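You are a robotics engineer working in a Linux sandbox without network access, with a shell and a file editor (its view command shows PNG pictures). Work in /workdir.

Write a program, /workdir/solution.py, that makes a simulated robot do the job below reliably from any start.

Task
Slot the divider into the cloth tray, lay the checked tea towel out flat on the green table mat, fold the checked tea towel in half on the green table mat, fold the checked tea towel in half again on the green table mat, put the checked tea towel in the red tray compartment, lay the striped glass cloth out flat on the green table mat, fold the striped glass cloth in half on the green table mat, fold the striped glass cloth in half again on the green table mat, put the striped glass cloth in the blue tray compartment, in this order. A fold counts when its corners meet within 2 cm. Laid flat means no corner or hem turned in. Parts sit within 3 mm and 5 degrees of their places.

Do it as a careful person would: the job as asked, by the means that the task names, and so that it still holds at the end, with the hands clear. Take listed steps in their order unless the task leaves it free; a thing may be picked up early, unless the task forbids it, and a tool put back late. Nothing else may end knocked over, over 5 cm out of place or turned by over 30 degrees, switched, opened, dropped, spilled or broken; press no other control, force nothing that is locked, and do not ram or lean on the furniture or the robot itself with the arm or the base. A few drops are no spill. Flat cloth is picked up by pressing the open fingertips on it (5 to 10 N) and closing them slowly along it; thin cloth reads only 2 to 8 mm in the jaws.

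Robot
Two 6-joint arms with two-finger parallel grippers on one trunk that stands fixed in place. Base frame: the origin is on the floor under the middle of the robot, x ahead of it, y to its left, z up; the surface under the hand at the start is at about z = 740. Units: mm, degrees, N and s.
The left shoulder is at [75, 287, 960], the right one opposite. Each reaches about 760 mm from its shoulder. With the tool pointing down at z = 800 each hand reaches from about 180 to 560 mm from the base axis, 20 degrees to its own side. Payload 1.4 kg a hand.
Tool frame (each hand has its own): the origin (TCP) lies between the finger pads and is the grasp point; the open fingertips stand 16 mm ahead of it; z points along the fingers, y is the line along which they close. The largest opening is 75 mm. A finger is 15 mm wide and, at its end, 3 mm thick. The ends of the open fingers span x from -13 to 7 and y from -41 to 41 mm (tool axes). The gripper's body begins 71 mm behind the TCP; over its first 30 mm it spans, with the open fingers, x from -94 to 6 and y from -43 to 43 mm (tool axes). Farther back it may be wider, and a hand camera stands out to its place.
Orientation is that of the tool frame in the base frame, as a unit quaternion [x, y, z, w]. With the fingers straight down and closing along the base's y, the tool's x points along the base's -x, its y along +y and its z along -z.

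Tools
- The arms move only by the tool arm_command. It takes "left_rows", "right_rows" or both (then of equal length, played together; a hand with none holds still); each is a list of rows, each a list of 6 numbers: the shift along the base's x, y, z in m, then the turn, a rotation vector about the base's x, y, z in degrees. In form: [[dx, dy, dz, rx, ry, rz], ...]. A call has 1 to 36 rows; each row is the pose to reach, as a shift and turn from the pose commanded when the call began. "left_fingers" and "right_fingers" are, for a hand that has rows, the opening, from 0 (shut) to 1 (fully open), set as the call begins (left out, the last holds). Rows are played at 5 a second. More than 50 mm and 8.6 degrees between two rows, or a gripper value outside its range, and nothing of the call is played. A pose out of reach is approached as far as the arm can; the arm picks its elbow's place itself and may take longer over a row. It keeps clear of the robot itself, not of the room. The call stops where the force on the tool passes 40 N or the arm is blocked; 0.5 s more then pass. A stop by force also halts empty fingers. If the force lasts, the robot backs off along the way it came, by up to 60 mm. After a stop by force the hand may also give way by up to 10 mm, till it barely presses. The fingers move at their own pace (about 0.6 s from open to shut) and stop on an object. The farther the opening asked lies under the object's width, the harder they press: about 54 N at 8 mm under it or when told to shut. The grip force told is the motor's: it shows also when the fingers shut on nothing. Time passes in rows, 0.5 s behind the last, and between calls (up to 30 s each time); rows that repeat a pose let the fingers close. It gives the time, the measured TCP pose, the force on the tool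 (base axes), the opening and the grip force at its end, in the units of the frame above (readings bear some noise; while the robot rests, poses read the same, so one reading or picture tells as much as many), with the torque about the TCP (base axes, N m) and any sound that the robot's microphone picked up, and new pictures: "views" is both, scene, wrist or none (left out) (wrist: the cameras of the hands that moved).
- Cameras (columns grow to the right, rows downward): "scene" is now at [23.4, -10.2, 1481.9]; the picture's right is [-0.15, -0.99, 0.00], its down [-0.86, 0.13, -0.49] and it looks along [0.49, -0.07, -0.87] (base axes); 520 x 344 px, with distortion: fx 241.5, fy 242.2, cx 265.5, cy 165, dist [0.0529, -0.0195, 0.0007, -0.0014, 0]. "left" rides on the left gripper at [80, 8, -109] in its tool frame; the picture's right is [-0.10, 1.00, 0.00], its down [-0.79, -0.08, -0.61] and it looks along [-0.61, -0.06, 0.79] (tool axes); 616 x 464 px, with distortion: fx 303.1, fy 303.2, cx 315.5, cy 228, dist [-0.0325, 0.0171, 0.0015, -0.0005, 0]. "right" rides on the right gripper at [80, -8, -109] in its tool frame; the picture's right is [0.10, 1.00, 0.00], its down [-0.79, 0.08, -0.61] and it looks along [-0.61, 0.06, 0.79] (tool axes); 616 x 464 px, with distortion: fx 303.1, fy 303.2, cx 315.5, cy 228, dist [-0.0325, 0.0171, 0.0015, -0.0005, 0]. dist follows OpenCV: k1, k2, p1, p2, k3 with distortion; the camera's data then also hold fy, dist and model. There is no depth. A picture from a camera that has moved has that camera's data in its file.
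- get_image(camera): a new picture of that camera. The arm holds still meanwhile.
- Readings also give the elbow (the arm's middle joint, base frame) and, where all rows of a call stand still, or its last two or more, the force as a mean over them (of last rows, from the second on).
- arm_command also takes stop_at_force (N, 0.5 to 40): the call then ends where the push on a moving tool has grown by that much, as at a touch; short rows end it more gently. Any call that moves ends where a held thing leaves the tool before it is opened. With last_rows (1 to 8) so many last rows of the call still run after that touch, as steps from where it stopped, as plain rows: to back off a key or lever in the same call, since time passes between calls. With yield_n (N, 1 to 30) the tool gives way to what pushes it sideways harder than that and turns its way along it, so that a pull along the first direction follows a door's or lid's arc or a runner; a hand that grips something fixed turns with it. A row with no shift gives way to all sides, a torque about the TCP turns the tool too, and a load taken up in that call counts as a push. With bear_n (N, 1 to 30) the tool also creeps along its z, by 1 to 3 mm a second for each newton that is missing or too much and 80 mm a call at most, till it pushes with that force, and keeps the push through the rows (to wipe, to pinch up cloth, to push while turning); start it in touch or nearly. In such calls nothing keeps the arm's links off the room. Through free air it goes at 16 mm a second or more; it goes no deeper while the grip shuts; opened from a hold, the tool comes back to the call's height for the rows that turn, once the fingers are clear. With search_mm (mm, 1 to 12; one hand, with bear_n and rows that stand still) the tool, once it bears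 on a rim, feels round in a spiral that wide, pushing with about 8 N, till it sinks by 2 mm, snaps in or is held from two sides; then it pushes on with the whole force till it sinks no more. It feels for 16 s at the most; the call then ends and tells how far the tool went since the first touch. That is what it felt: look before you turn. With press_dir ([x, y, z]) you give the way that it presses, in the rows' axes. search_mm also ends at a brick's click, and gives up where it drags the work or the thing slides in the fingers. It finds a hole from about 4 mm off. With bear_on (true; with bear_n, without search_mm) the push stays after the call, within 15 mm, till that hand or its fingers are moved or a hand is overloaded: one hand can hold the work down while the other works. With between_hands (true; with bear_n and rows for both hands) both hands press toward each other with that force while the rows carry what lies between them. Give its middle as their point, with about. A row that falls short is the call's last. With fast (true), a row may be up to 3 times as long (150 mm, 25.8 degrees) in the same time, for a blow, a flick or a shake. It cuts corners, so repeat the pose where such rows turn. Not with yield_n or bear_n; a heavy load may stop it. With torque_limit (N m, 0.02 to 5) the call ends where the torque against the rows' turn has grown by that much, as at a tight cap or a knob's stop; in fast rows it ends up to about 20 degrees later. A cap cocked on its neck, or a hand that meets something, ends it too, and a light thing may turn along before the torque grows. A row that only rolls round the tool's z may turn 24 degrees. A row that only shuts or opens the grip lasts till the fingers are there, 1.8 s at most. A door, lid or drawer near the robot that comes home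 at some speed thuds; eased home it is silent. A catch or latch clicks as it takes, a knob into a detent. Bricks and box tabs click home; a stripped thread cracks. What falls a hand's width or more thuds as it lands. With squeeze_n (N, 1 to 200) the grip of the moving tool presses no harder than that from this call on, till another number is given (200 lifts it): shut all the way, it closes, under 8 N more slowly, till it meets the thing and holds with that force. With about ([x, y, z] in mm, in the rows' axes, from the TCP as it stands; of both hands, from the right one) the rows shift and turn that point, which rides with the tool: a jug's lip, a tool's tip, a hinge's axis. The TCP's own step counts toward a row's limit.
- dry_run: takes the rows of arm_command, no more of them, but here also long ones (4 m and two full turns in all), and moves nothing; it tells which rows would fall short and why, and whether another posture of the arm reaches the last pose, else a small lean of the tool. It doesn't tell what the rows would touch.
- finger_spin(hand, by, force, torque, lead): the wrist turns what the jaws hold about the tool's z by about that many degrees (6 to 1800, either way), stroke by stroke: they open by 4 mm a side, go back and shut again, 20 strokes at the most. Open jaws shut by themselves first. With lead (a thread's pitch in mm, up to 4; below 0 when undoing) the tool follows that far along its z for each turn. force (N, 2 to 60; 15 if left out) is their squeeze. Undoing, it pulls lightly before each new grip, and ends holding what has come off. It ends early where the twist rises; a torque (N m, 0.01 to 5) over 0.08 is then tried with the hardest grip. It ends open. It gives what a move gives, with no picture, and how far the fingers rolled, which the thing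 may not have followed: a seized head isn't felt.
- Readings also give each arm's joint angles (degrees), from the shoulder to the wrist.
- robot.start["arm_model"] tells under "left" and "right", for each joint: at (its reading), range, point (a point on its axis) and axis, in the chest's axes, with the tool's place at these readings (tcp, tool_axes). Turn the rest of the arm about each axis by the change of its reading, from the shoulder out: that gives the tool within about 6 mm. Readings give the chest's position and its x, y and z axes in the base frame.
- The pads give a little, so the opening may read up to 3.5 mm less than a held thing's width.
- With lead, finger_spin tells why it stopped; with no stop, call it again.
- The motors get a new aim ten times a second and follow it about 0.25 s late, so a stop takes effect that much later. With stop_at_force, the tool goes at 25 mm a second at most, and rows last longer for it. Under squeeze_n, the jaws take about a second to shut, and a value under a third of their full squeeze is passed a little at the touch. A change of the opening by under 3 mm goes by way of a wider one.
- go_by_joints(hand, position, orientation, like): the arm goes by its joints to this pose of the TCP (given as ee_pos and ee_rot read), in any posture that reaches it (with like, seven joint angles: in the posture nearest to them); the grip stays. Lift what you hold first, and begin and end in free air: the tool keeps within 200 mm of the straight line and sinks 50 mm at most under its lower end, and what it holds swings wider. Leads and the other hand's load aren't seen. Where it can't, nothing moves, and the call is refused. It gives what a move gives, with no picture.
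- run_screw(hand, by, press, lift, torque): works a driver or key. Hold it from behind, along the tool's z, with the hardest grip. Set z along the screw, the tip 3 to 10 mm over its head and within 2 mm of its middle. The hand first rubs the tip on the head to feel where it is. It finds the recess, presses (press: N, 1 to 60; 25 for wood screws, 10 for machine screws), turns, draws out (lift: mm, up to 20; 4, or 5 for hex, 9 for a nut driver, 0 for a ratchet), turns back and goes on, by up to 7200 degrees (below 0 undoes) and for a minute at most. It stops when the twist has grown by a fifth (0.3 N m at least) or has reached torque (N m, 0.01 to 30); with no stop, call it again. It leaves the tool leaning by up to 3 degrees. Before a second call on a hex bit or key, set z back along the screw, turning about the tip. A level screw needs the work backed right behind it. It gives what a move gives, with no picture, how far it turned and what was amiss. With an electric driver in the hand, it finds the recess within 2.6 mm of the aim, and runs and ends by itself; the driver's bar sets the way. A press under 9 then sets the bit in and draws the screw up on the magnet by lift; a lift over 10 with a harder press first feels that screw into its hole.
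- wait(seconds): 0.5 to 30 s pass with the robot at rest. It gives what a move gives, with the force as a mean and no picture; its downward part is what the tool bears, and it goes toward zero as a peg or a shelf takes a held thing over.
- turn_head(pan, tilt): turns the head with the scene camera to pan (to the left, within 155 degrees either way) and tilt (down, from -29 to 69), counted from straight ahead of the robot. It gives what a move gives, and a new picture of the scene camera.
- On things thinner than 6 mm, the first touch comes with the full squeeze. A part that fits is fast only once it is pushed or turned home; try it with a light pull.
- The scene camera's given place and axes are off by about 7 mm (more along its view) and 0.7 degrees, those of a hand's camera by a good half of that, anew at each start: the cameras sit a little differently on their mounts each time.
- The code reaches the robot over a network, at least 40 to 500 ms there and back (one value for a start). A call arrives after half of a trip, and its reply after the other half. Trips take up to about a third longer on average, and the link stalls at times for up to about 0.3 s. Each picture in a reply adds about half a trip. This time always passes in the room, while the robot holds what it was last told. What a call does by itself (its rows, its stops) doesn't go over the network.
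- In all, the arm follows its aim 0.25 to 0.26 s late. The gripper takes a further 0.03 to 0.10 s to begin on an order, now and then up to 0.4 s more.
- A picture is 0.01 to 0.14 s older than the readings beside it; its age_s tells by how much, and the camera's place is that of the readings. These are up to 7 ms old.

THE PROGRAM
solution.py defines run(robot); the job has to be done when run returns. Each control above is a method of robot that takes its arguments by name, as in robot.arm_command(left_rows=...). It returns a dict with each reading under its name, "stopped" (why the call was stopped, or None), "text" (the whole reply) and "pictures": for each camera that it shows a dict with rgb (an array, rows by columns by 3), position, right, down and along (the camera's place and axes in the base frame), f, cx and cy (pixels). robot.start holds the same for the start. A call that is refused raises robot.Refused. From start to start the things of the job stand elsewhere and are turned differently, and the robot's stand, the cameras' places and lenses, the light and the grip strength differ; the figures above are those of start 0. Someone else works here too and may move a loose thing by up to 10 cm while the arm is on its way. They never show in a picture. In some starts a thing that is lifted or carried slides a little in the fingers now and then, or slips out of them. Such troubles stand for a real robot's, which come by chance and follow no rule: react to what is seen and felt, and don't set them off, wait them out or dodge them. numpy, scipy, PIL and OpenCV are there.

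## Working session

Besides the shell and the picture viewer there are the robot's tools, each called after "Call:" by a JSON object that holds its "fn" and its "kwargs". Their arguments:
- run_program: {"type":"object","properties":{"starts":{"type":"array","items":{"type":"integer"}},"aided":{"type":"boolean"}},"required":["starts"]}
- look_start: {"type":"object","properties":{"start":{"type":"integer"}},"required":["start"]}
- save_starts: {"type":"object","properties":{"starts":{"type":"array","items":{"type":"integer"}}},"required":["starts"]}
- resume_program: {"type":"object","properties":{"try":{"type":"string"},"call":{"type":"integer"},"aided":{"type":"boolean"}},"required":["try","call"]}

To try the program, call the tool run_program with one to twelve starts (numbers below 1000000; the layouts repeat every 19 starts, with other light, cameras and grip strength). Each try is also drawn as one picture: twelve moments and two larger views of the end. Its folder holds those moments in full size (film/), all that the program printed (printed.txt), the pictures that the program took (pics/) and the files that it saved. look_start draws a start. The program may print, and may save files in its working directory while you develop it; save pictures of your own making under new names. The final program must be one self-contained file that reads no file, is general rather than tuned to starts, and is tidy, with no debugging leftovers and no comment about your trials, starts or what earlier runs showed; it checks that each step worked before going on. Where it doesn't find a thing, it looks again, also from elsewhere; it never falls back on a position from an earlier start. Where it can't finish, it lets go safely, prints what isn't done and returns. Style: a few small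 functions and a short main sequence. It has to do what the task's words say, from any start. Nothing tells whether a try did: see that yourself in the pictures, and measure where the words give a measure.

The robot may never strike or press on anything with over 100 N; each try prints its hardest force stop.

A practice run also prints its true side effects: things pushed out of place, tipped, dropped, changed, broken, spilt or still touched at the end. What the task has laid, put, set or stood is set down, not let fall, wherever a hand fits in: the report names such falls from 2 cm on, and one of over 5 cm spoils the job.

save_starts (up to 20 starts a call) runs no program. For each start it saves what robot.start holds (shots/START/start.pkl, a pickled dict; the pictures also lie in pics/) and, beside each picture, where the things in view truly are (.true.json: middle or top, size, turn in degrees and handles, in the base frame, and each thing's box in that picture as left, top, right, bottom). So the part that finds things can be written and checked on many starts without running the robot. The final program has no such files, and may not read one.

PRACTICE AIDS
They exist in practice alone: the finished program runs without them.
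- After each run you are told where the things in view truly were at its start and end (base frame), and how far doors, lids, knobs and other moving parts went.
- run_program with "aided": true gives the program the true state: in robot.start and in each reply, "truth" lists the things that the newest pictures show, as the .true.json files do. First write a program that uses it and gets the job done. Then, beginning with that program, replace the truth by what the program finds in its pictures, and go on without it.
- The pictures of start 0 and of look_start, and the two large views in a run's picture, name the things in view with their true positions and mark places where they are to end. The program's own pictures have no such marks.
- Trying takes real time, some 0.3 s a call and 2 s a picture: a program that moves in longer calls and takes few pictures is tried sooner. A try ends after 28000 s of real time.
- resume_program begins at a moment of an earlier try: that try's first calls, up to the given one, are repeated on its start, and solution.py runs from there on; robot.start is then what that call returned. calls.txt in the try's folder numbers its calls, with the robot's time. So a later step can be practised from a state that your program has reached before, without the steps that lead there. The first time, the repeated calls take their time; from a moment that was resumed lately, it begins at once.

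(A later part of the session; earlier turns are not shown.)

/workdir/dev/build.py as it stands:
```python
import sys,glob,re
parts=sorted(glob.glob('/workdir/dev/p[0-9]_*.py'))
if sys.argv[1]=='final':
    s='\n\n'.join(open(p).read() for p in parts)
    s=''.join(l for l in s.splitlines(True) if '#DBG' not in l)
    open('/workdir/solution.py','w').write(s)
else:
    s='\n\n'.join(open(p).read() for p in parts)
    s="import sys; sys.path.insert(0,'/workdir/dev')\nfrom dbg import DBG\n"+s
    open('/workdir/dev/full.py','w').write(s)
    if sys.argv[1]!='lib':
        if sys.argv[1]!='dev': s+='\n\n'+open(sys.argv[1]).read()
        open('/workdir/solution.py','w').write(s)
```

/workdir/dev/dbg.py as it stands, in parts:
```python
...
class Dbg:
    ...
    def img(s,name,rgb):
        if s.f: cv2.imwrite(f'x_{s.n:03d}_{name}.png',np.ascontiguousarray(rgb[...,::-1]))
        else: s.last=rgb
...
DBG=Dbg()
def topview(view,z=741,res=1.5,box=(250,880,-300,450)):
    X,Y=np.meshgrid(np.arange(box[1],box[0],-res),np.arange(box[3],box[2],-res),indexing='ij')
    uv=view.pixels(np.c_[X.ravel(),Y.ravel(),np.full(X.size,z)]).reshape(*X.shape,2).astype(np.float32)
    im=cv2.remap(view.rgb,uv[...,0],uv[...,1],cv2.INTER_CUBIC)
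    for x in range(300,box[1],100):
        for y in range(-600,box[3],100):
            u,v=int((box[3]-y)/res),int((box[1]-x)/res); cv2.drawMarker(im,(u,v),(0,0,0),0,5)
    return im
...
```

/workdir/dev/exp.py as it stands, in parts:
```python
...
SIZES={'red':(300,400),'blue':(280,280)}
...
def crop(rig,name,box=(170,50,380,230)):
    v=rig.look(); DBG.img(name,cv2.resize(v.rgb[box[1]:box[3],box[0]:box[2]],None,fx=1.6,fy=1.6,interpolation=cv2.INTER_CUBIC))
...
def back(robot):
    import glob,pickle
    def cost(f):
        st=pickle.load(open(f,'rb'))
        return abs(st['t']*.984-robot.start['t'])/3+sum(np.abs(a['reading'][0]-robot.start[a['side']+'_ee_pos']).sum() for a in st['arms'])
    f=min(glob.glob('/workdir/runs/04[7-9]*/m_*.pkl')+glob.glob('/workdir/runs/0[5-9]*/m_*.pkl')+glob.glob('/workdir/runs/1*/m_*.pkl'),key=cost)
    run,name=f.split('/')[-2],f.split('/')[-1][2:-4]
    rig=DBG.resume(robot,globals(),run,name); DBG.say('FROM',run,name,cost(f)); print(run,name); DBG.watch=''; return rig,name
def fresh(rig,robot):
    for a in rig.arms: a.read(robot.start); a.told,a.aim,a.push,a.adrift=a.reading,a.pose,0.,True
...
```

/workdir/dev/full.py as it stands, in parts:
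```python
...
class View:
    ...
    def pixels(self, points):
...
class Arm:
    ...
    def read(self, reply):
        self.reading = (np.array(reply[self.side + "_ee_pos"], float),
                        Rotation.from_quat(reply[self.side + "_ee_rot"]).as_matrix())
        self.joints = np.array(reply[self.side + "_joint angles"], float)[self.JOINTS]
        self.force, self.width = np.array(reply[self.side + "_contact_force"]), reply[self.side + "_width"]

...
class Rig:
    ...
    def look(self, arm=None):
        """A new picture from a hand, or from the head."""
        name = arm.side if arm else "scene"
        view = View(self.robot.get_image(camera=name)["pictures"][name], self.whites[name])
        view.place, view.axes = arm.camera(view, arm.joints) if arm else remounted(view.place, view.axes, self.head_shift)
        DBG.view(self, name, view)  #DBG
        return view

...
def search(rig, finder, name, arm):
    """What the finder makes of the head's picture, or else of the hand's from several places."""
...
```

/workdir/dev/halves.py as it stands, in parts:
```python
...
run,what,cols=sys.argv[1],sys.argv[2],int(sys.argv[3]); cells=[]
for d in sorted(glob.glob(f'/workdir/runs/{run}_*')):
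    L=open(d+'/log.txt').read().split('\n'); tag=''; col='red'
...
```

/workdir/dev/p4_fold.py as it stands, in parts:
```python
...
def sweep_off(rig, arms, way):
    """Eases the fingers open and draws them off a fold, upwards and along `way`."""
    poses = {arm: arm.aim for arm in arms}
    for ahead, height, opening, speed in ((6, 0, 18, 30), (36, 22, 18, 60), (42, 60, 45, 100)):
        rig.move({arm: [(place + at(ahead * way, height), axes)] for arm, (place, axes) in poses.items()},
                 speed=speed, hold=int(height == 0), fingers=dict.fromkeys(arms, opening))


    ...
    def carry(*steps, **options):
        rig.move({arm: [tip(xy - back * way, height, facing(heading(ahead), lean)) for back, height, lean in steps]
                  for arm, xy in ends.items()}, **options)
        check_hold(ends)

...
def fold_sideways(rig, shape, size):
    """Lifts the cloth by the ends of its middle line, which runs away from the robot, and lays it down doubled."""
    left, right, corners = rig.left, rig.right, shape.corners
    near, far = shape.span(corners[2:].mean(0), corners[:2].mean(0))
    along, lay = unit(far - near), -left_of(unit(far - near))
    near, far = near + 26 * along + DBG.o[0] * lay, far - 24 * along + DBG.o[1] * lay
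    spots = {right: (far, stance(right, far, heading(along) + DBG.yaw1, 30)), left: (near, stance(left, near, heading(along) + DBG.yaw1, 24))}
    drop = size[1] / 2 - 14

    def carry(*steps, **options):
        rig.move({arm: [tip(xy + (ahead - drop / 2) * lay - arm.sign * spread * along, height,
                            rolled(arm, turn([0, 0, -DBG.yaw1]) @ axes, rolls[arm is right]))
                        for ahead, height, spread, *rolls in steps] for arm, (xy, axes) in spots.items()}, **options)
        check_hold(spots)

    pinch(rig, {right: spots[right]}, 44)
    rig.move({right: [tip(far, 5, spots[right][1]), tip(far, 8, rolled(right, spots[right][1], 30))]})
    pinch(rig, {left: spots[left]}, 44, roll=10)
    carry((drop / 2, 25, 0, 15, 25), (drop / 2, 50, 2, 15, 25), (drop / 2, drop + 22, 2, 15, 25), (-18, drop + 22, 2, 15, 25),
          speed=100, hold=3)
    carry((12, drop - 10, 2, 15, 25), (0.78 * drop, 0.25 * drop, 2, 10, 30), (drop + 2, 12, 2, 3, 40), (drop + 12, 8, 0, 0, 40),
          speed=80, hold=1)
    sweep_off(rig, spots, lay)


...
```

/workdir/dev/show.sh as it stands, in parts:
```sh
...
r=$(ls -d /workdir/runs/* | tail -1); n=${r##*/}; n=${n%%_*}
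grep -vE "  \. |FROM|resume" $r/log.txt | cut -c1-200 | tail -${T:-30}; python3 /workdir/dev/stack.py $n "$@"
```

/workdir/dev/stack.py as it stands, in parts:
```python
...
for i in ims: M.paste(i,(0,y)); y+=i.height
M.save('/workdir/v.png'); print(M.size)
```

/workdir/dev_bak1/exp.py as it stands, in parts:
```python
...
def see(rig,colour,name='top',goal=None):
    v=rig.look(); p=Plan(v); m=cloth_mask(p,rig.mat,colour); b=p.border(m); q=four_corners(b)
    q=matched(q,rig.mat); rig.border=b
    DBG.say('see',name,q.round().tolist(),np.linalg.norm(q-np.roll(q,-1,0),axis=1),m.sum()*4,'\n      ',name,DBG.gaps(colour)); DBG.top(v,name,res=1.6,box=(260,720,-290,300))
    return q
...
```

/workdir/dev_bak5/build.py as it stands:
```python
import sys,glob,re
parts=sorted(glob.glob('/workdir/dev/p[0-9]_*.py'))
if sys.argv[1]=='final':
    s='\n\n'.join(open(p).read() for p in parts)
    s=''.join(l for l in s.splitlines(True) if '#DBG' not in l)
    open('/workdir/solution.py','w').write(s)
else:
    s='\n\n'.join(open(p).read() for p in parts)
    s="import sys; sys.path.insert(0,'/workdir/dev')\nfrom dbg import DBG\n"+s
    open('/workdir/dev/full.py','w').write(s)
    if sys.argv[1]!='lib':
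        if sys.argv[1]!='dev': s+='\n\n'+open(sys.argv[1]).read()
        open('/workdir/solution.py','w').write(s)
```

Call:
{"fn": "run_program", "kwargs": {"starts": [177,178,179,180,181,182,183,184,185,186,187,188]}}

```text
start 177: the program ran to its end; ended at 554 s after 314 calls; force stops 0; side effects: none; picture: runs/078_start177/film.png
truly, at the start (base frame, mm): cloth tray middle [505.0, -422.0, 760.0], turned -91.0 degrees; tray divider middle [475.0, -267.0, 766.0], turned 0.0 degrees; checked tea towel middle [607.0, 301.0, 754.0]; green table mat top [575.0, -30.0, 741.0], turned -90.0 degrees; red tray compartment top [603.0, -424.0, 746.0], turned -91.0 degrees; striped glass cloth middle [398.0, 305.0, 750.0]; blue tray compartment top [407.0, -419.0, 746.0], turned -91.0 degrees
truly, at the end (base frame, mm): cloth tray middle [505.0, -422.0, 760.0], turned -91.0 degrees; tray divider middle [505.0, -421.0, 772.0], turned -92.0 degrees; checked tea towel middle [605.0, -421.0, 751.0]; green table mat top [575.0, -30.0, 741.0], turned -90.0 degrees; red tray compartment top [603.0, -424.0, 746.0], turned -91.0 degrees; striped glass cloth middle [408.0, -417.0, 753.0]; blue tray compartment top [407.0, -419.0, 746.0], turned -91.0 degrees; lemon curd jar middle [385.0, -660.0, 766.0], turned -90.0 degrees; plum jam jar middle [375.0, -755.0, 766.0], turned -90.0 degrees; shortbread box middle [505.0, -660.0, 756.0], turned 3.0 degrees; fudge box middle [490.0, -750.0, 755.0], turned -4.0 degrees
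truly, parts that move: brown carton left top flap turns from 90 (shut) to 0 (open) degrees: 0 at the start, 0 to 0 on the way, 0 at the end; brown carton left wall turns from 90 (shut) to 0 (open) degrees: 2 at the start, 2 to 2 on the way, 2 at the end

start 178: the program ran to its end; ended at 680 s after 352 calls; force stops 0; side effects: none; picture: runs/078_start178/film.png
truly, at the start (base frame, mm): cloth tray middle [523.0, -424.0, 760.0], turned -89.0 degrees; tray divider middle [465.0, -271.0, 766.0], turned 2.0 degrees; checked tea towel middle [607.0, 301.0, 754.0]; green table mat top [575.0, -30.0, 741.0], turned -90.0 degrees; red tray compartment top [621.0, -423.0, 746.0], turned -89.0 degrees; striped glass cloth middle [397.0, 305.0, 750.0]; blue tray compartment top [425.0, -425.0, 746.0], turned -89.0 degrees; lemon curd jar middle [385.0, -660.0, 766.0], turned -90.0 degrees; plum jam jar middle [375.0, -755.0, 766.0], turned -90.0 degrees; shortbread box middle [505.0, -660.0, 756.0], turned 3.0 degrees; fudge box middle [490.0, -750.0, 755.0], turned -4.0 degrees
truly, at the end (base frame, mm): cloth tray middle [523.0, -424.0, 760.0], turned -89.0 degrees; tray divider middle [523.0, -424.0, 772.0], turned -90.0 degrees; checked tea towel middle [625.0, -413.0, 753.0]; green table mat top [575.0, -30.0, 741.0], turned -90.0 degrees; red tray compartment top [621.0, -423.0, 746.0], turned -89.0 degrees; striped glass cloth middle [428.0, -411.0, 753.0]; blue tray compartment top [425.0, -425.0, 746.0], turned -89.0 degrees; lemon curd jar middle [385.0, -660.0, 766.0], turned -90.0 degrees; plum jam jar middle [375.0, -755.0, 766.0], turned -90.0 degrees; shortbread box middle [505.0, -660.0, 756.0], turned 3.0 degrees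; fudge box middle [490.0, -750.0, 755.0], turned -4.0 degrees
truly, parts that move: brown carton left top flap turns from 90 (shut) to 0 (open) degrees: 0 at the start, 0 to 0 on the way, 0 at the end; brown carton left wall turns from 90 (shut) to 0 (open) degrees: 2 at the start, 2 to 2 on the way, 2 at the end
draw_in: the fingers catch only some of the layers
draw_in: the fingers catch only some of the layers

start 179: the program ran to its end; ended at 566 s after 307 calls; force stops 0; side effects: none; picture: runs/078_start179/film.png
truly, at the start (base frame, mm): cloth tray middle [573.0, -420.0, 760.0], turned -90.0 degrees; tray divider middle [467.0, -271.0, 766.0], turned 0.0 degrees; checked tea towel middle [607.0, 301.0, 754.0]; green table mat top [575.0, -30.0, 741.0], turned -90.0 degrees; red tray compartment top [671.0, -420.0, 746.0], turned -90.0 degrees; striped glass cloth middle [398.0, 305.0, 750.0]; blue tray compartment top [475.0, -421.0, 746.0], turned -90.0 degrees; lemon curd jar middle [385.0, -660.0, 766.0], turned -90.0 degrees; plum jam jar middle [375.0, -755.0, 766.0], turned -90.0 degrees; shortbread box middle [505.0, -660.0, 756.0], turned 3.0 degrees; fudge box middle [490.0, -750.0, 755.0], turned -4.0 degrees
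truly, at the end (base frame, mm): cloth tray middle [573.0, -420.0, 760.0], turned -90.0 degrees; tray divider middle [573.0, -420.0, 772.0], turned -90.0 degrees; checked tea towel middle [675.0, -411.0, 752.0]; green table mat top [575.0, -30.0, 741.0], turned -90.0 degrees; red tray compartment top [671.0, -420.0, 746.0], turned -90.0 degrees; striped glass cloth middle [480.0, -422.0, 752.0]; blue tray compartment top [475.0, -421.0, 746.0], turned -90.0 degrees; lemon curd jar middle [385.0, -660.0, 766.0], turned -90.0 degrees; plum jam jar middle [375.0, -755.0, 766.0], turned -90.0 degrees; shortbread box middle [505.0, -660.0, 756.0], turned 3.0 degrees; fudge box middle [490.0, -750.0, 755.0], turned -4.0 degrees
truly, parts that move: brown carton left top flap turns from 90 (shut) to 0 (open) degrees: 0 at the start, 0 to 0 on the way, 0 at the end; brown carton left wall turns from 90 (shut) to 0 (open) degrees: 2 at the start, 2 to 2 on the way, 2 at the end

start 180: the program ran to its end; ended at 627 s after 297 calls; force stops 0; side effects: none; picture: runs/078_start180/film.png
truly, at the start (base frame, mm): cloth tray middle [559.0, -422.0, 760.0], turned -90.0 degrees; tray divider middle [475.0, -267.0, 766.0], turned 0.0 degrees; checked tea towel middle [607.0, 301.0, 754.0]; green table mat top [575.0, -30.0, 741.0], turned -90.0 degrees; red tray compartment top [657.0, -421.0, 746.0], turned -90.0 degrees; striped glass cloth middle [398.0, 305.0, 750.0]; blue tray compartment top [461.0, -422.0, 746.0], turned -90.0 degrees; lemon curd jar middle [385.0, -660.0, 766.0], turned -90.0 degrees; plum jam jar middle [375.0, -755.0, 766.0], turned -90.0 degrees; shortbread box middle [505.0, -660.0, 756.0], turned 3.0 degrees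; fudge box middle [490.0, -750.0, 755.0], turned -4.0 degrees
truly, at the end (base frame, mm): cloth tray middle [559.0, -422.0, 760.0], turned -90.0 degrees; tray divider middle [559.0, -421.0, 772.0], turned -90.0 degrees; checked tea towel middle [662.0, -417.0, 753.0]; green table mat top [575.0, -30.0, 741.0], turned -90.0 degrees; red tray compartment top [657.0, -421.0, 746.0], turned -90.0 degrees; striped glass cloth middle [449.0, -412.0, 752.0]; blue tray compartment top [461.0, -422.0, 746.0], turned -90.0 degrees; lemon curd jar middle [385.0, -660.0, 766.0], turned -90.0 degrees; plum jam jar middle [375.0, -755.0, 766.0], turned -90.0 degrees; shortbread box middle [505.0, -660.0, 756.0], turned 3.0 degrees; fudge box middle [490.0, -750.0, 755.0], turned -4.0 degrees
truly, parts that move: brown carton left top flap turns from 90 (shut) to 0 (open) degrees: 0 at the start, 0 to 0 on the way, 0 at the end; brown carton left wall turns from 90 (shut) to 0 (open) degrees: 2 at the start, 2 to 2 on the way, 2 at the end; brown carton left bottom flap turns from 90 (shut) to 0 (open) degrees: 0 at the start, 0 to 0 on the way, 0 at the end

start 181: the program ran to its end; ended at 630 s after 316 calls; force stops 0; side effects: none; picture: runs/078_start181/film.png
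truly, at the start (base frame, mm): cloth tray middle [544.0, -428.0, 760.0], turned -89.0 degrees; tray divider middle [487.0, -264.0, 766.0], turned 3.0 degrees; checked tea towel middle [607.0, 301.0, 754.0]; green table mat top [575.0, -30.0, 741.0], turned -90.0 degrees; red tray compartment top [642.0, -427.0, 746.0], turned -89.0 degrees; striped glass cloth middle [398.0, 305.0, 750.0]; blue tray compartment top [446.0, -430.0, 746.0], turned -89.0 degrees; lemon curd jar middle [385.0, -660.0, 766.0], turned -90.0 degrees; plum jam jar middle [375.0, -755.0, 766.0], turned -90.0 degrees; shortbread box middle [505.0, -660.0, 756.0], turned 3.0 degrees; fudge box middle [490.0, -750.0, 755.0], turned -4.0 degrees
truly, at the end (base frame, mm): cloth tray middle [544.0, -428.0, 760.0], turned -89.0 degrees; tray divider middle [543.0, -428.0, 772.0], turned -89.0 degrees; checked tea towel middle [647.0, -417.0, 751.0]; green table mat top [575.0, -30.0, 741.0], turned -90.0 degrees; red tray compartment top [642.0, -427.0, 746.0], turned -89.0 degrees; striped glass cloth middle [447.0, -424.0, 751.0]; blue tray compartment top [446.0, -430.0, 746.0], turned -89.0 degrees; lemon curd jar middle [385.0, -660.0, 766.0], turned -90.0 degrees; plum jam jar middle [375.0, -755.0, 766.0], turned -90.0 degrees; shortbread box middle [505.0, -660.0, 756.0], turned 3.0 degrees; fudge box middle [490.0, -750.0, 755.0], turned -4.0 degrees
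truly, parts that move: brown carton left top flap turns from 90 (shut) to 0 (open) degrees: 0 at the start, 0 to 0 on the way, 0 at the end; brown carton left wall turns from 90 (shut) to 0 (open) degrees: 2 at the start, 2 to 2 on the way, 2 at the end

start 182: the program ran to its end; ended at 243 s after 155 calls; force stops 0; side effects: none; picture: runs/078_start182/film.png
truly, at the start (base frame, mm): cloth tray middle [507.0, -418.0, 760.0], turned -91.0 degrees; tray divider middle [485.0, -262.0, 766.0], turned 2.0 degrees; checked tea towel middle [607.0, 301.0, 754.0]; green table mat top [575.0, -30.0, 741.0], turned -90.0 degrees; red tray compartment top [605.0, -419.0, 746.0], turned -91.0 degrees; striped glass cloth middle [398.0, 305.0, 750.0]; blue tray compartment top [409.0, -417.0, 746.0], turned -91.0 degrees; lemon curd jar middle [385.0, -660.0, 766.0], turned -90.0 degrees; plum jam jar middle [375.0, -755.0, 766.0], turned -90.0 degrees; shortbread box middle [505.0, -660.0, 756.0], turned 3.0 degrees; fudge box middle [490.0, -750.0, 755.0], turned -4.0 degrees
truly, at the end (base frame, mm): cloth tray middle [501.0, -472.0, 760.0], turned -100.0 degrees; tray divider middle [502.0, -471.0, 789.0], turned -100.0 degrees; checked tea towel middle [607.0, 301.0, 754.0]; green table mat top [575.0, -30.0, 741.0], turned -90.0 degrees; red tray compartment top [597.0, -489.0, 746.0], turned -100.0 degrees; striped glass cloth middle [398.0, 305.0, 750.0]; blue tray compartment top [405.0, -454.0, 746.0], turned -100.0 degrees; lemon curd jar middle [385.0, -660.0, 766.0], turned -90.0 degrees; plum jam jar middle [375.0, -755.0, 766.0], turned -90.0 degrees; shortbread box middle [505.0, -660.0, 756.0], turned 3.0 degrees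; fudge box middle [490.0, -750.0, 755.0], turned -4.0 degrees
insert_divider: the divider does not go down
Not done: the divider, the checked tea towel, the striped glass cloth (the divider would not go into its slot).

start 183: the program ran to its end; ended at 539 s after 309 calls; force stops 0; side effects: none; picture: runs/078_start183/film.png
truly, at the start (base frame, mm): cloth tray middle [505.0, -430.0, 760.0], turned -90.0 degrees; tray divider middle [456.0, -270.0, 766.0], turned 3.0 degrees; checked tea towel middle [607.0, 301.0, 754.0]; green table mat top [575.0, -30.0, 741.0], turned -90.0 degrees; red tray compartment top [603.0, -430.0, 746.0], turned -90.0 degrees; striped glass cloth middle [398.0, 305.0, 750.0]; blue tray compartment top [407.0, -430.0, 746.0], turned -90.0 degrees; lemon curd jar middle [385.0, -660.0, 766.0], turned -90.0 degrees; plum jam jar middle [375.0, -755.0, 766.0], turned -90.0 degrees; shortbread box middle [505.0, -660.0, 756.0], turned 3.0 degrees; fudge box middle [490.0, -750.0, 755.0], turned -4.0 degrees; brown carton left bottom flap middle [400.0, -905.0, 748.0], turned to 0.0 degrees (shut 90.0, open 0.0)
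truly, at the end (base frame, mm): cloth tray middle [505.0, -430.0, 760.0], turned -90.0 degrees; tray divider middle [505.0, -429.0, 772.0], turned -90.0 degrees; checked tea towel middle [611.0, -424.0, 752.0]; green table mat top [575.0, -30.0, 741.0], turned -90.0 degrees; red tray compartment top [603.0, -430.0, 746.0], turned -90.0 degrees; striped glass cloth middle [401.0, -421.0, 751.0]; blue tray compartment top [407.0, -430.0, 746.0], turned -90.0 degrees; lemon curd jar middle [385.0, -660.0, 766.0], turned -90.0 degrees; plum jam jar middle [375.0, -755.0, 766.0], turned -90.0 degrees; shortbread box middle [505.0, -660.0, 756.0], turned 3.0 degrees; fudge box middle [490.0, -750.0, 755.0], turned -4.0 degrees
truly, parts that move: brown carton left bottom flap turns from 90 (shut) to 0 (open) degrees: 0 at the start, 0 to 0 on the way, 0 at the end; brown carton left top flap turns from 90 (shut) to 0 (open) degrees: 0 at the start, 0 to 0 on the way, 0 at the end; brown carton left wall turns from 90 (shut) to 0 (open) degrees: 2 at the start, 2 to 2 on the way, 2 at the end

start 184: the program ran to its end; ended at 711 s after 378 calls; force stops 0; side effects: none; picture: runs/078_start184/film.png
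truly, at the start (base frame, mm): cloth tray middle [534.0, -419.0, 760.0], turned -91.0 degrees; tray divider middle [475.0, -267.0, 766.0], turned 0.0 degrees; checked tea towel middle [607.0, 301.0, 754.0]; green table mat top [575.0, -30.0, 741.0], turned -90.0 degrees; red tray compartment top [632.0, -420.0, 746.0], turned -91.0 degrees; striped glass cloth middle [398.0, 305.0, 750.0]; blue tray compartment top [436.0, -418.0, 746.0], turned -91.0 degrees; lemon curd jar middle [385.0, -660.0, 766.0], turned -90.0 degrees; plum jam jar middle [375.0, -755.0, 766.0], turned -90.0 degrees; shortbread box middle [505.0, -660.0, 756.0], turned 3.0 degrees; fudge box middle [490.0, -750.0, 755.0], turned -4.0 degrees
truly, at the end (base frame, mm): cloth tray middle [534.0, -419.0, 760.0], turned -91.0 degrees; tray divider middle [534.0, -419.0, 772.0], turned -91.0 degrees; checked tea towel middle [637.0, -410.0, 753.0]; green table mat top [575.0, -30.0, 741.0], turned -90.0 degrees; red tray compartment top [632.0, -420.0, 746.0], turned -91.0 degrees; striped glass cloth middle [436.0, -412.0, 753.0]; blue tray compartment top [436.0, -418.0, 746.0], turned -91.0 degrees; lemon curd jar middle [385.0, -660.0, 766.0], turned -90.0 degrees; plum jam jar middle [375.0, -755.0, 766.0], turned -90.0 degrees; shortbread box middle [505.0, -660.0, 756.0], turned 3.0 degrees; fudge box middle [490.0, -750.0, 755.0], turned -4.0 degrees
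truly, parts that move: brown carton left wall turns from 90 (shut) to 0 (open) degrees: 2 at the start, 2 to 2 on the way, 2 at the end; brown carton left top flap turns from 90 (shut) to 0 (open) degrees: 0 at the start, 0 to 0 on the way, 0 at the end

start 185: the program ran to its end; ended at 598 s after 297 calls; force stops 0; side effects: none; picture: runs/078_start185/film.png
truly, at the start (base frame, mm): cloth tray middle [529.0, -422.0, 760.0], turned -92.0 degrees; tray divider middle [475.0, -267.0, 766.0], turned 0.0 degrees; checked tea towel middle [607.0, 301.0, 754.0]; green table mat top [575.0, -30.0, 741.0], turned -90.0 degrees; red tray compartment top [627.0, -425.0, 746.0], turned -92.0 degrees; striped glass cloth middle [398.0, 305.0, 750.0]; blue tray compartment top [431.0, -419.0, 746.0], turned -92.0 degrees; lemon curd jar middle [385.0, -660.0, 766.0], turned -90.0 degrees; plum jam jar middle [375.0, -755.0, 766.0], turned -90.0 degrees; shortbread box middle [505.0, -660.0, 756.0], turned 3.0 degrees; fudge box middle [490.0, -750.0, 755.0], turned -4.0 degrees
truly, at the end (base frame, mm): cloth tray middle [529.0, -422.0, 760.0], turned -92.0 degrees; tray divider middle [529.0, -422.0, 772.0], turned -92.0 degrees; checked tea towel middle [625.0, -414.0, 752.0]; green table mat top [575.0, -30.0, 741.0], turned -90.0 degrees; red tray compartment top [627.0, -425.0, 746.0], turned -92.0 degrees; striped glass cloth middle [437.0, -410.0, 752.0]; blue tray compartment top [431.0, -419.0, 746.0], turned -92.0 degrees; lemon curd jar middle [385.0, -660.0, 766.0], turned -90.0 degrees; plum jam jar middle [375.0, -755.0, 766.0], turned -90.0 degrees; shortbread box middle [505.0, -660.0, 756.0], turned 3.0 degrees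; fudge box middle [490.0, -750.0, 755.0], turned -4.0 degrees
truly, parts that move: brown carton left top flap turns from 90 (shut) to 0 (open) degrees: 0 at the start, 0 to 0 on the way, 0 at the end; brown carton left wall turns from 90 (shut) to 0 (open) degrees: 2 at the start, 2 to 2 on the way, 2 at the end

start 186: the program ran to its end; ended at 577 s after 313 calls; force stops 0; side effects: none; picture: runs/078_start186/film.png
truly, at the start (base frame, mm): cloth tray middle [518.0, -425.0, 760.0], turned -89.0 degrees; tray divider middle [455.0, -270.0, 766.0], turned 1.0 degrees; checked tea towel middle [607.0, 301.0, 754.0]; green table mat top [575.0, -30.0, 741.0], turned -90.0 degrees; red tray compartment top [616.0, -423.0, 746.0], turned -89.0 degrees; striped glass cloth middle [397.0, 305.0, 750.0]; blue tray compartment top [420.0, -427.0, 746.0], turned -89.0 degrees; lemon curd jar middle [385.0, -660.0, 766.0], turned -90.0 degrees; plum jam jar middle [375.0, -755.0, 766.0], turned -90.0 degrees; shortbread box middle [505.0, -660.0, 756.0], turned 3.0 degrees; fudge box middle [490.0, -750.0, 755.0], turned -4.0 degrees
truly, at the end (base frame, mm): cloth tray middle [518.0, -425.0, 760.0], turned -89.0 degrees; tray divider middle [518.0, -424.0, 772.0], turned -89.0 degrees; checked tea towel middle [629.0, -414.0, 752.0]; green table mat top [575.0, -30.0, 741.0], turned -90.0 degrees; red tray compartment top [616.0, -423.0, 746.0], turned -89.0 degrees; striped glass cloth middle [422.0, -416.0, 751.0]; blue tray compartment top [420.0, -427.0, 746.0], turned -89.0 degrees; lemon curd jar middle [385.0, -660.0, 766.0], turned -90.0 degrees; plum jam jar middle [375.0, -755.0, 766.0], turned -90.0 degrees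; shortbread box middle [505.0, -660.0, 756.0], turned 3.0 degrees; fudge box middle [490.0, -750.0, 755.0], turned -4.0 degrees
truly, parts that move: brown carton left top flap turns from 90 (shut) to 0 (open) degrees: 0 at the start, 0 to 0 on the way, 0 at the end; brown carton left wall turns from 90 (shut) to 0 (open) degrees: 2 at the start, 2 to 2 on the way, 2 at the end

start 187: the program ran to its end; ended at 560 s after 316 calls; force stops 0; side effects: none; picture: runs/078_start187/film.png
truly, at the start (base frame, mm): cloth tray middle [505.0, -430.0, 760.0], turned -90.0 degrees; tray divider middle [450.0, -274.0, 766.0], turned 1.0 degrees; checked tea towel middle [607.0, 301.0, 754.0]; green table mat top [575.0, -30.0, 741.0], turned -90.0 degrees; red tray compartment top [603.0, -430.0, 746.0], turned -90.0 degrees; striped glass cloth middle [397.0, 305.0, 750.0]; blue tray compartment top [407.0, -430.0, 746.0], turned -90.0 degrees; lemon curd jar middle [385.0, -660.0, 766.0], turned -90.0 degrees; plum jam jar middle [375.0, -755.0, 766.0], turned -90.0 degrees; shortbread box middle [505.0, -660.0, 756.0], turned 3.0 degrees
truly, at the end (base frame, mm): cloth tray middle [505.0, -430.0, 760.0], turned -90.0 degrees; tray divider middle [505.0, -429.0, 772.0], turned -90.0 degrees; checked tea towel middle [612.0, -426.0, 751.0]; green table mat top [575.0, -30.0, 741.0], turned -90.0 degrees; red tray compartment top [603.0, -430.0, 746.0], turned -90.0 degrees; striped glass cloth middle [413.0, -422.0, 751.0]; blue tray compartment top [407.0, -430.0, 746.0], turned -90.0 degrees; lemon curd jar middle [385.0, -660.0, 766.0], turned -90.0 degrees; plum jam jar middle [375.0, -755.0, 766.0], turned -90.0 degrees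; shortbread box middle [505.0, -660.0, 756.0], turned 3.0 degrees; fudge box middle [490.0, -750.0, 755.0], turned -4.0 degrees
truly, parts that move: brown carton left top flap turns from 90 (shut) to 0 (open) degrees: 0 at the start, 0 to 0 on the way, 0 at the end; brown carton left wall turns from 90 (shut) to 0 (open) degrees: 2 at the start, 2 to 2 on the way, 2 at the end

start 188: the program ran to its end; ended at 565 s after 300 calls; force stops 0; side effects: none; picture: runs/078_start188/film.png
truly, at the start (base frame, mm): cloth tray middle [505.0, -430.0, 760.0], turned -90.0 degrees; tray divider middle [423.0, -267.0, 766.0], turned -1.0 degrees; checked tea towel middle [607.0, 301.0, 754.0]; green table mat top [575.0, -30.0, 741.0], turned -90.0 degrees; red tray compartment top [603.0, -430.0, 746.0], turned -90.0 degrees; striped glass cloth middle [398.0, 305.0, 750.0]; blue tray compartment top [407.0, -430.0, 746.0], turned -90.0 degrees
truly, at the end (base frame, mm): cloth tray middle [505.0, -430.0, 760.0], turned -90.0 degrees; tray divider middle [505.0, -429.0, 772.0], turned -90.0 degrees; checked tea towel middle [612.0, -381.0, 758.0]; green table mat top [575.0, -30.0, 741.0], turned -90.0 degrees; red tray compartment top [603.0, -430.0, 746.0], turned -90.0 degrees; striped glass cloth middle [412.0, -424.0, 753.0]; blue tray compartment top [407.0, -430.0, 746.0], turned -90.0 degrees; lemon curd jar middle [385.0, -660.0, 766.0], turned -90.0 degrees; plum jam jar middle [375.0, -755.0, 766.0], turned -90.0 degrees; shortbread box middle [505.0, -660.0, 756.0], turned 3.0 degrees; fudge box middle [490.0, -750.0, 755.0], turned -4.0 degrees
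truly, parts that move: brown carton left top flap turns from 90 (shut) to 0 (open) degrees: 0 at the start, 0 to 0 on the way, 0 at the end; brown carton left wall turns from 90 (shut) to 0 (open) degrees: 2 at the start, 2 to 2 on the way, 2 at the end
```

```bash
cd /workdir; cat > dev/sheet.py <<'E'
import cv2,glob,numpy as np,re,sys
# sheet.py RUN  name[:scale[:crop]] ... : one column per start, rows = (name x cloth)
run=sys.argv[1]; cols=[]
ds=sorted(glob.glob(f'/workdir/runs/{run}_*'))
def tag(d):
    m=re.search(r'TAG (\S+)',open(d+'/log.txt').read()); return m[1] if m else ''
ds.sort(key=tag)
for d in ds:
    col=[]
    for spec in sys.argv[2:]:
        name,k,sc,*crop=spec.split(':'); fs=sorted(glob.glob(d+f'/x_*_{name}.png')); k=int(k)
        if not -len(fs)<=k<len(fs): col.append(None); continue
        a=cv2.imread(fs[k])
        if crop: x0,y0,x1,y1=map(int,crop[0].split(',')); a=a[y0:y1,x0:x1]
        col.append(cv2.resize(a,None,fx=float(sc),fy=float(sc),interpolation=cv2.INTER_AREA if float(sc)<1 else cv2.INTER_CUBIC))
    if any(c is not None for c in col): cols.append((d,col))
H=[max([c[i].shape[0] for _,c in cols if c[i] is not None]+[1]) for i in range(len(cols[0][1]))]; W=max(i.shape[1] for _,c in cols for i in c if i is not None)
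out=[]
for d,c in cols:
    im=np.vstack([np.zeros((h,W,3),np.uint8) if i is None else np.pad(i,((0,h-i.shape[0]),(0,W-i.shape[1]),(0,0))) for i,h in zip(c,H)])
    cv2.putText(im,d.split('start')[-1]+' '+tag(d),(2,12),0,.45,(0,255,255),1); out.append(im)
per=max(1,2000//W); per=-(-len(out)//-(-len(out)//per))
while len(out)%per: out.append(out[0]*0)
cv2.imwrite('/workdir/v.png',np.vstack([np.hstack(out[i:i+per]) for i in range(0,len(out),per)]))
E
python3 dev/sheet.py 078 half:0:0.9:15,190,195,295 quarter:0:0.65:10,25,260,245 corner:0:0.62 put:0:0.6 half:1:0.9:15,190,195,295 quarter:1:0.65:10,25,260,245 corner:1:0.62 put:1:0.6; for d in runs/078_*; do echo ${d##*start} $(grep -hE "TAG|SCOOP|\] EDGE|GRIP l|MISHAP" $d/log.txt | sed -E 's/^\[[^]]*\] //; s/GRIP left//'); done
```

```text
177 TAG -8 (46, 0) SCOOP [2.1, 2.8] EDGE 3.9 (46, 0) SCOOP [2.5, 2.4] EDGE 3.1
178 TAG -8 (46, 0) SCOOP [2.6, 2.5] EDGE 1.8 MISHAP draw_in the fingers catch only some of the layers EDGE 3.3 (40, 0) SCOOP [2.4, 2.6] EDGE 2.4 MISHAP draw_in the fingers catch only some of the layers EDGE 3.3
179 TAG -8 (46, 0) SCOOP [2.6, 3.1] EDGE 2.9 (46, 0) SCOOP [2.6, 2.7] EDGE 2.7
180 TAG -8 (40, 0) SCOOP [2.5, 2.6] EDGE 2.7 (40, 0) SCOOP [2.5, 2.4] EDGE 2.9
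181 TAG -2 (52, -5) SCOOP [2.0, 2.7] EDGE 2.8 (52, -5) SCOOP [2.7, 2.4] EDGE 5.7
182 TAG -5 MISHAP insert_divider the divider does not go down
183 TAG -2 (52, -5) SCOOP [2.5, 2.4] EDGE 3.2 (52, -5) SCOOP [2.3, 2.5] EDGE 5.3
184 TAG -2 (52, -5) SCOOP [2.6, 2.6] EDGE 2.9 (52, -5) SCOOP [2.5, 2.5] EDGE 3.9
185 TAG -2 (40, 0) SCOOP [2.3, 2.5] EDGE 2.8 (40, 0) SCOOP [2.1, 2.4] EDGE 4.1
186 TAG -5 (46, 0) SCOOP [2.3, 2.8] EDGE 3.0 (46, 0) SCOOP [2.3, 2.6] EDGE 6.0
187 TAG -5 (52, -5) SCOOP [2.4, 2.5] EDGE 3.0 (52, -5) SCOOP [2.1, 2.6] EDGE 4.1
188 TAG -5 (46, 0) SCOOP [3.4, 2.5] EDGE 8.0 (40, 0) SCOOP [2.6, 2.7] EDGE 3.1
```

View /workdir/v.png

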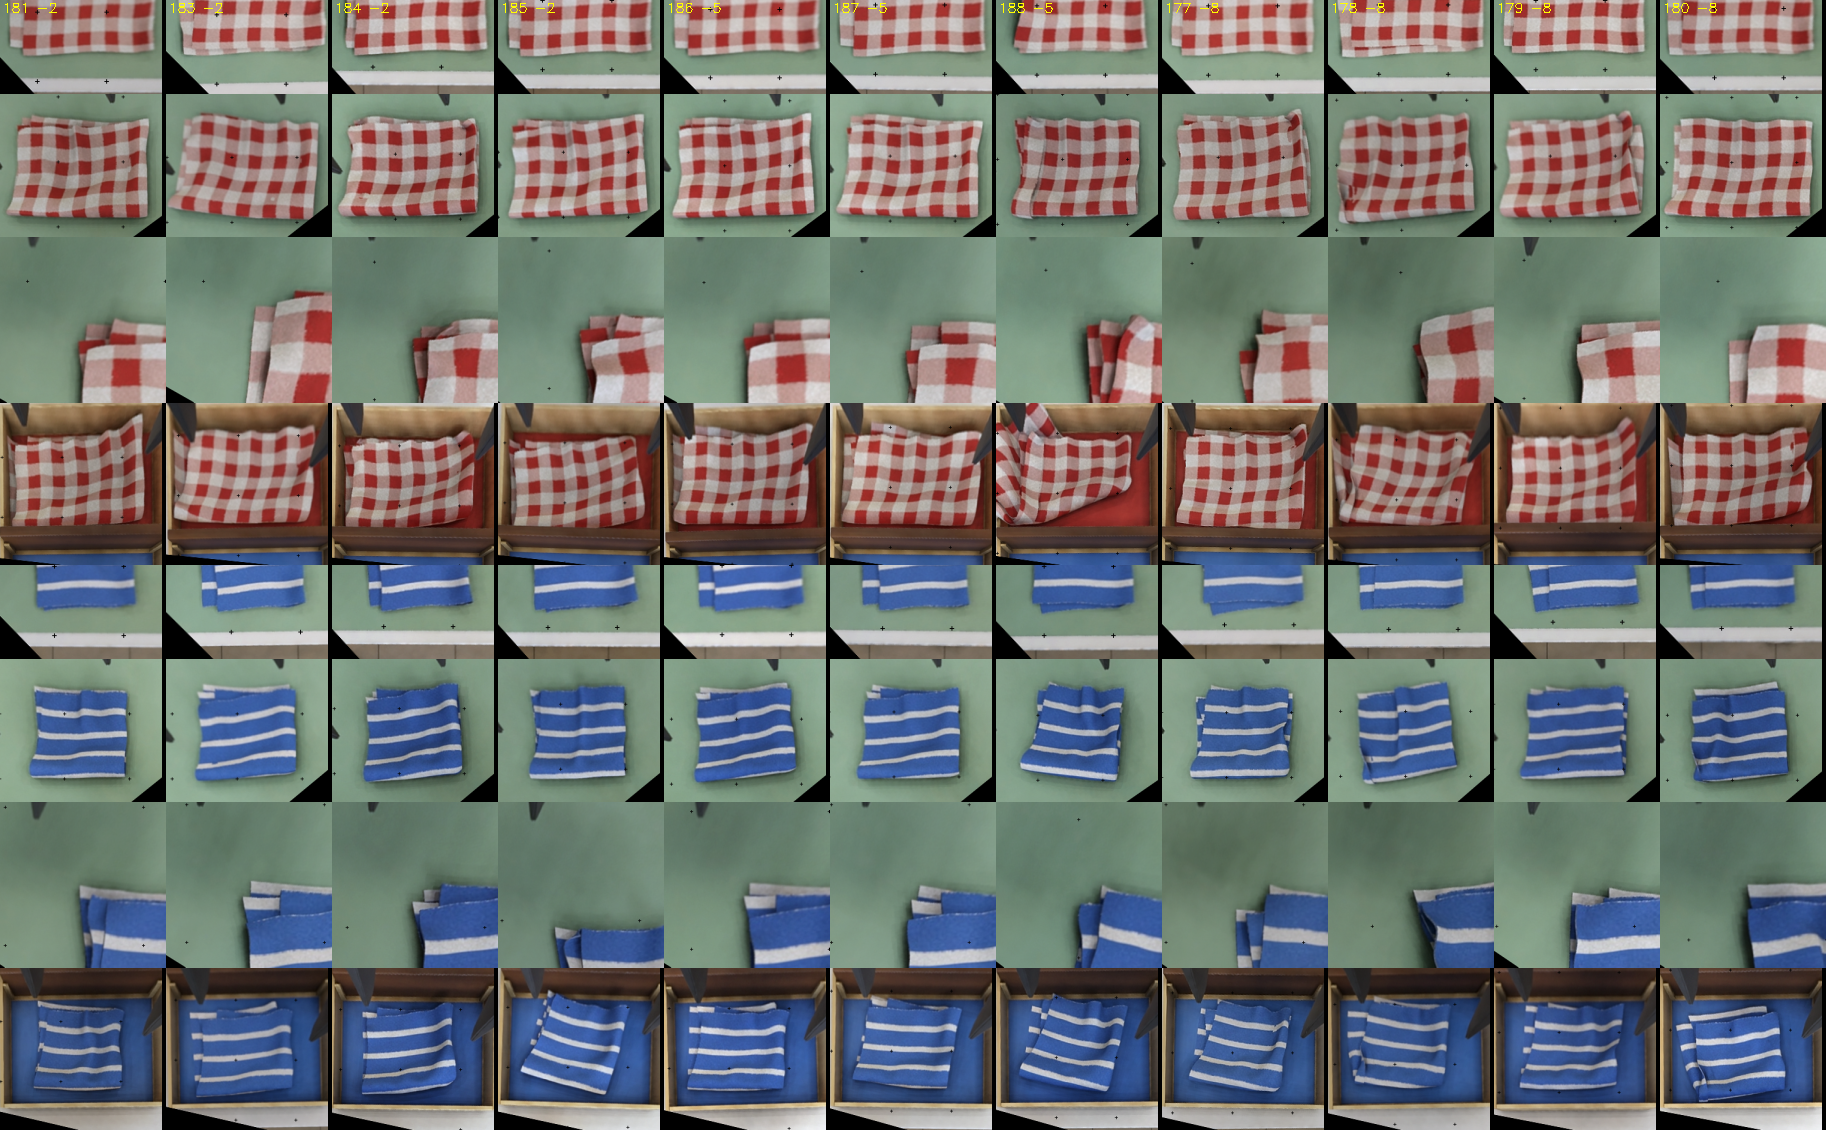

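```bash
cd /workdir; python3 - <<'E'
import cv2,glob,numpy as np
def up(f,b,s=3): return cv2.resize(cv2.imread(f)[b[1]:b[3],b[0]:b[2]],None,fx=s,fy=s,interpolation=cv2.INTER_CUBIC)
import pickle
fs=[]
for d,k in (('078_start187',0),('078_start187',1),('078_start184',1)):
    L=sorted(glob.glob(f'runs/{d}/x_*_landed.png'))[k]; n=int(L.split('x_')[1][:3]); fs.append((f'runs/{d}/x_{n-1:03d}_left.png',f'runs/{d}/x_{n:03d}_right.png'))
cv2.imwrite('v.png',np.vstack([np.hstack([up(a,(190,60,400,250)) for a,b in fs]),np.hstack([up(b,(230,60,440,250)) for a,b in fs])]))
E
```

```text
(no output)
```

View /workdir/v.png

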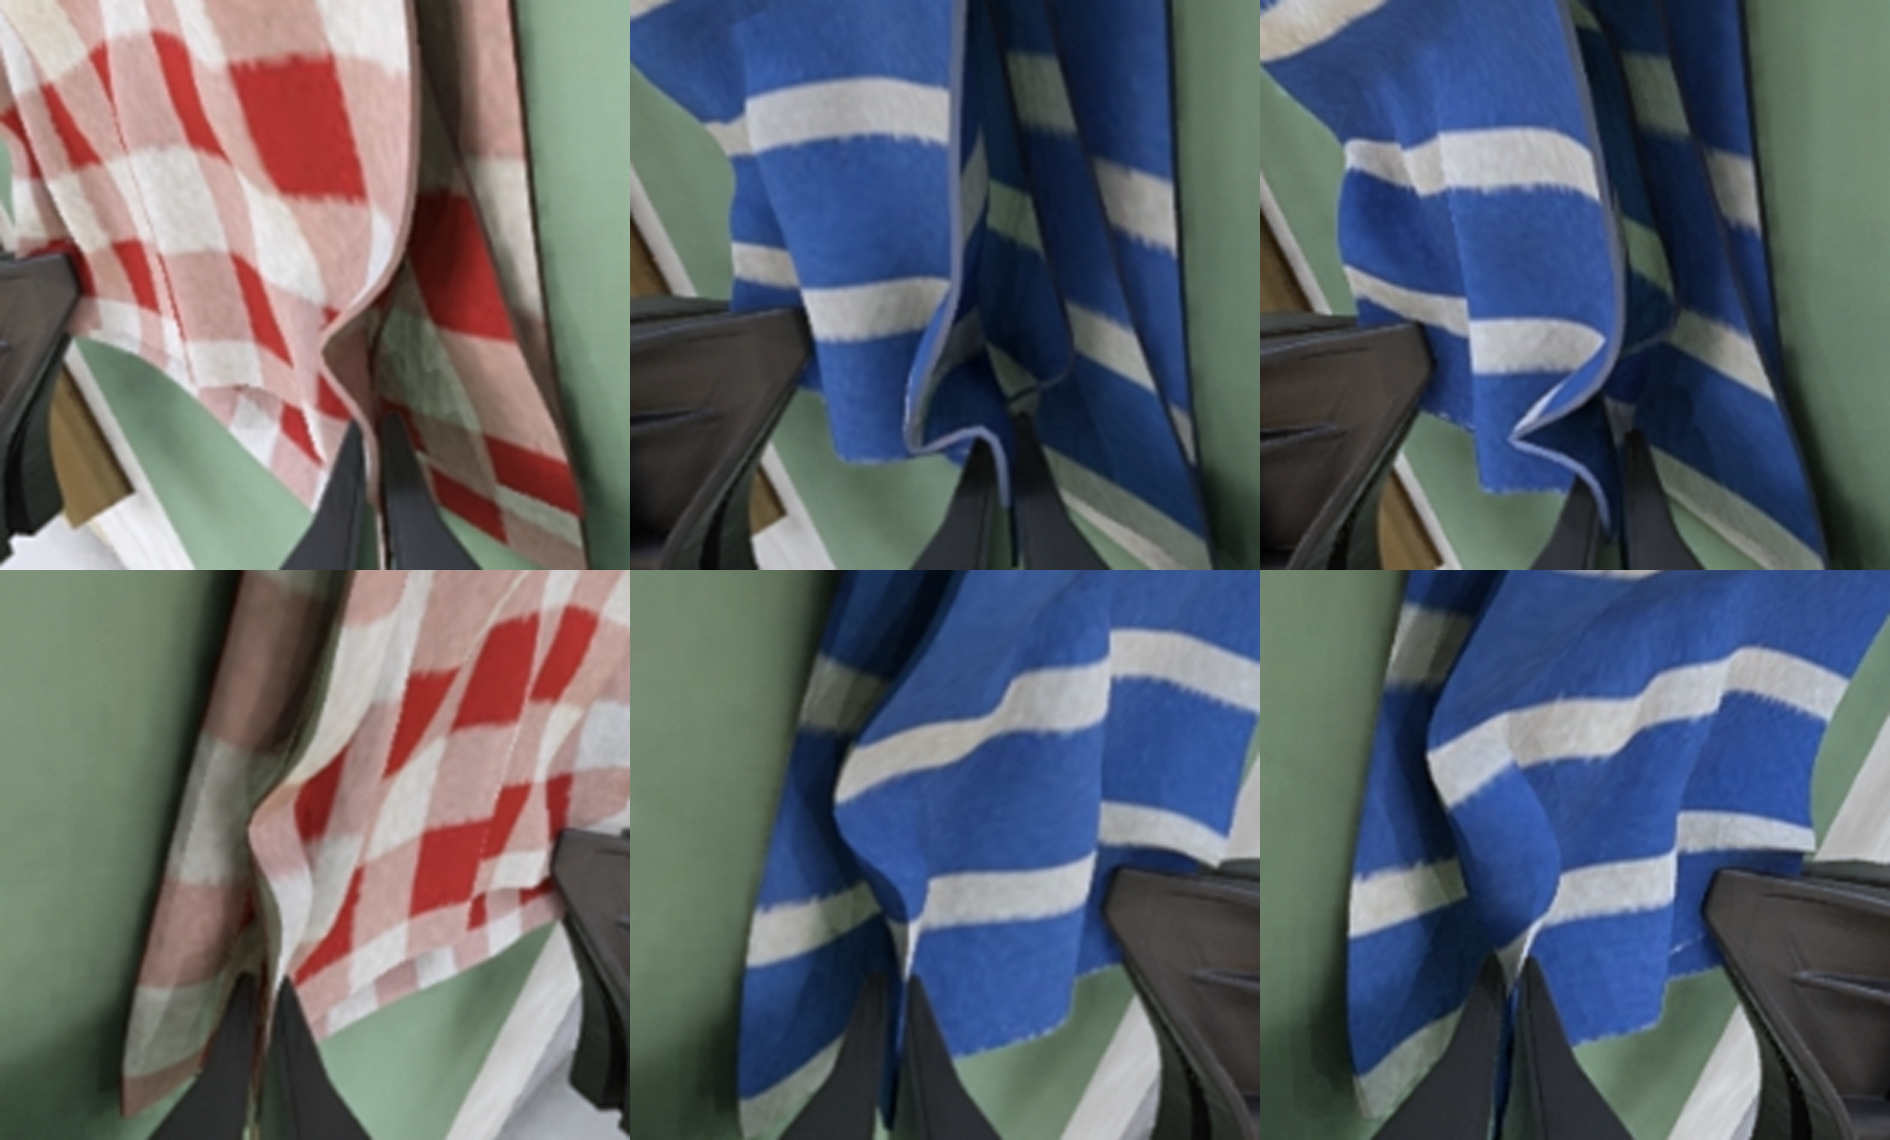

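```bash
cd /workdir; python3 - <<'E'
p='dev/p4_fold.py'; s=open(p).read()
s=s.replace('''          speed=100, hold=3)
    carry((12,''','''          speed=100, hold=3)
    DBG.hook(rig, "hung")  #DBG
    carry((12,''').replace('''          speed=80, hold=1)
    sweep_off(rig, spots, lay)''','''          speed=80, hold=1)
    DBG.hook(rig, "laid")  #DBG
    sweep_off(rig, spots, lay)''').replace('''    carry((drop / 2, 25, 0, 15, 25)''','''    DBG.hook(rig, "pinched")  #DBG
    carry((drop / 2, 25, 0, 15, 25)''')
open(p,'w').write(s)
E
cat > dev/e42.py <<'E'
exec(open('/workdir/dev/exp.py').read())
@guarded
def run(robot):
    rig,name=back(robot); colour='red'; size=SIZES[colour]; fresh(rig,robot); DBG.yaw1=-15; o=OO; DBG.o=[o,o,19,0]
    ims=[]
    def z(a,w=360,h=360): return cv2.resize(a,(w,h),interpolation=cv2.INTER_CUBIC)
    def hook(rig,n):
        if n=='pinched': ims.extend(z(rig.look(a).rgb[140:300,235:395]) for a in rig.arms)
        if n=='hung':
            v=rig.look(); u,w=v.pixels([380,70,790])[0].astype(int); ims.append(z(v.rgb[w-60:w+40,u-50:u+50]))
        if n=='laid': ims.append(dbg.topview(rig.look(),res=1.,box=(300,660,-190,100)))
    DBG.hook=hook
    shape=see(rig,colour); fold_sideways(rig,shape,size); shape=see(rig,colour); ims.append(dbg.topview(rig.look(),res=1.,box=(300,660,-190,100)))
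    DBG.img('stages',np.hstack(ims))
E
sed 's/OO/3/' dev/e42.py > dev/e42a.py; sed 's/OO/-4/' dev/e42.py > dev/e42b.py; python3 dev/build.py dev/e42a.py
```

```text
(no output)
```

Call:
{"fn": "resume_program", "kwargs": {"try": "047_start137", "call": 107}}

```text
start 137: the program ran to its end; ended at 240 s after 27 calls; force stops 0; side effects: none; picture: runs/079_start137/film.png
truly, at the start (base frame, mm): cloth tray middle [499.0, -427.0, 760.0], turned -89.0 degrees; tray divider middle [570.0, -261.0, 766.0], turned -1.0 degrees; checked tea towel middle [607.0, 301.0, 754.0]; green table mat top [575.0, -30.0, 741.0], turned -90.0 degrees; red tray compartment top [597.0, -425.0, 746.0], turned -89.0 degrees; striped glass cloth middle [398.0, 305.0, 750.0]; blue tray compartment top [401.0, -428.0, 746.0], turned -89.0 degrees; lemon curd jar middle [385.0, -660.0, 766.0], turned -90.0 degrees; plum jam jar middle [375.0, -755.0, 766.0], turned -90.0 degrees; shortbread box middle [505.0, -660.0, 756.0], turned 3.0 degrees; fudge box middle [490.0, -750.0, 755.0], turned -4.0 degrees
truly, at the end (base frame, mm): cloth tray middle [499.0, -427.0, 760.0], turned -89.0 degrees; tray divider middle [498.0, -426.0, 772.0], turned -89.0 degrees; checked tea towel middle [468.0, -55.0, 744.0]; green table mat top [575.0, -30.0, 741.0], turned -90.0 degrees; red tray compartment top [597.0, -425.0, 746.0], turned -89.0 degrees; striped glass cloth middle [399.0, 304.0, 750.0]; blue tray compartment top [401.0, -428.0, 746.0], turned -89.0 degrees; lemon curd jar middle [385.0, -660.0, 766.0], turned -90.0 degrees; shortbread box middle [505.0, -660.0, 756.0], turned 3.0 degrees
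047_start137 flatred
```

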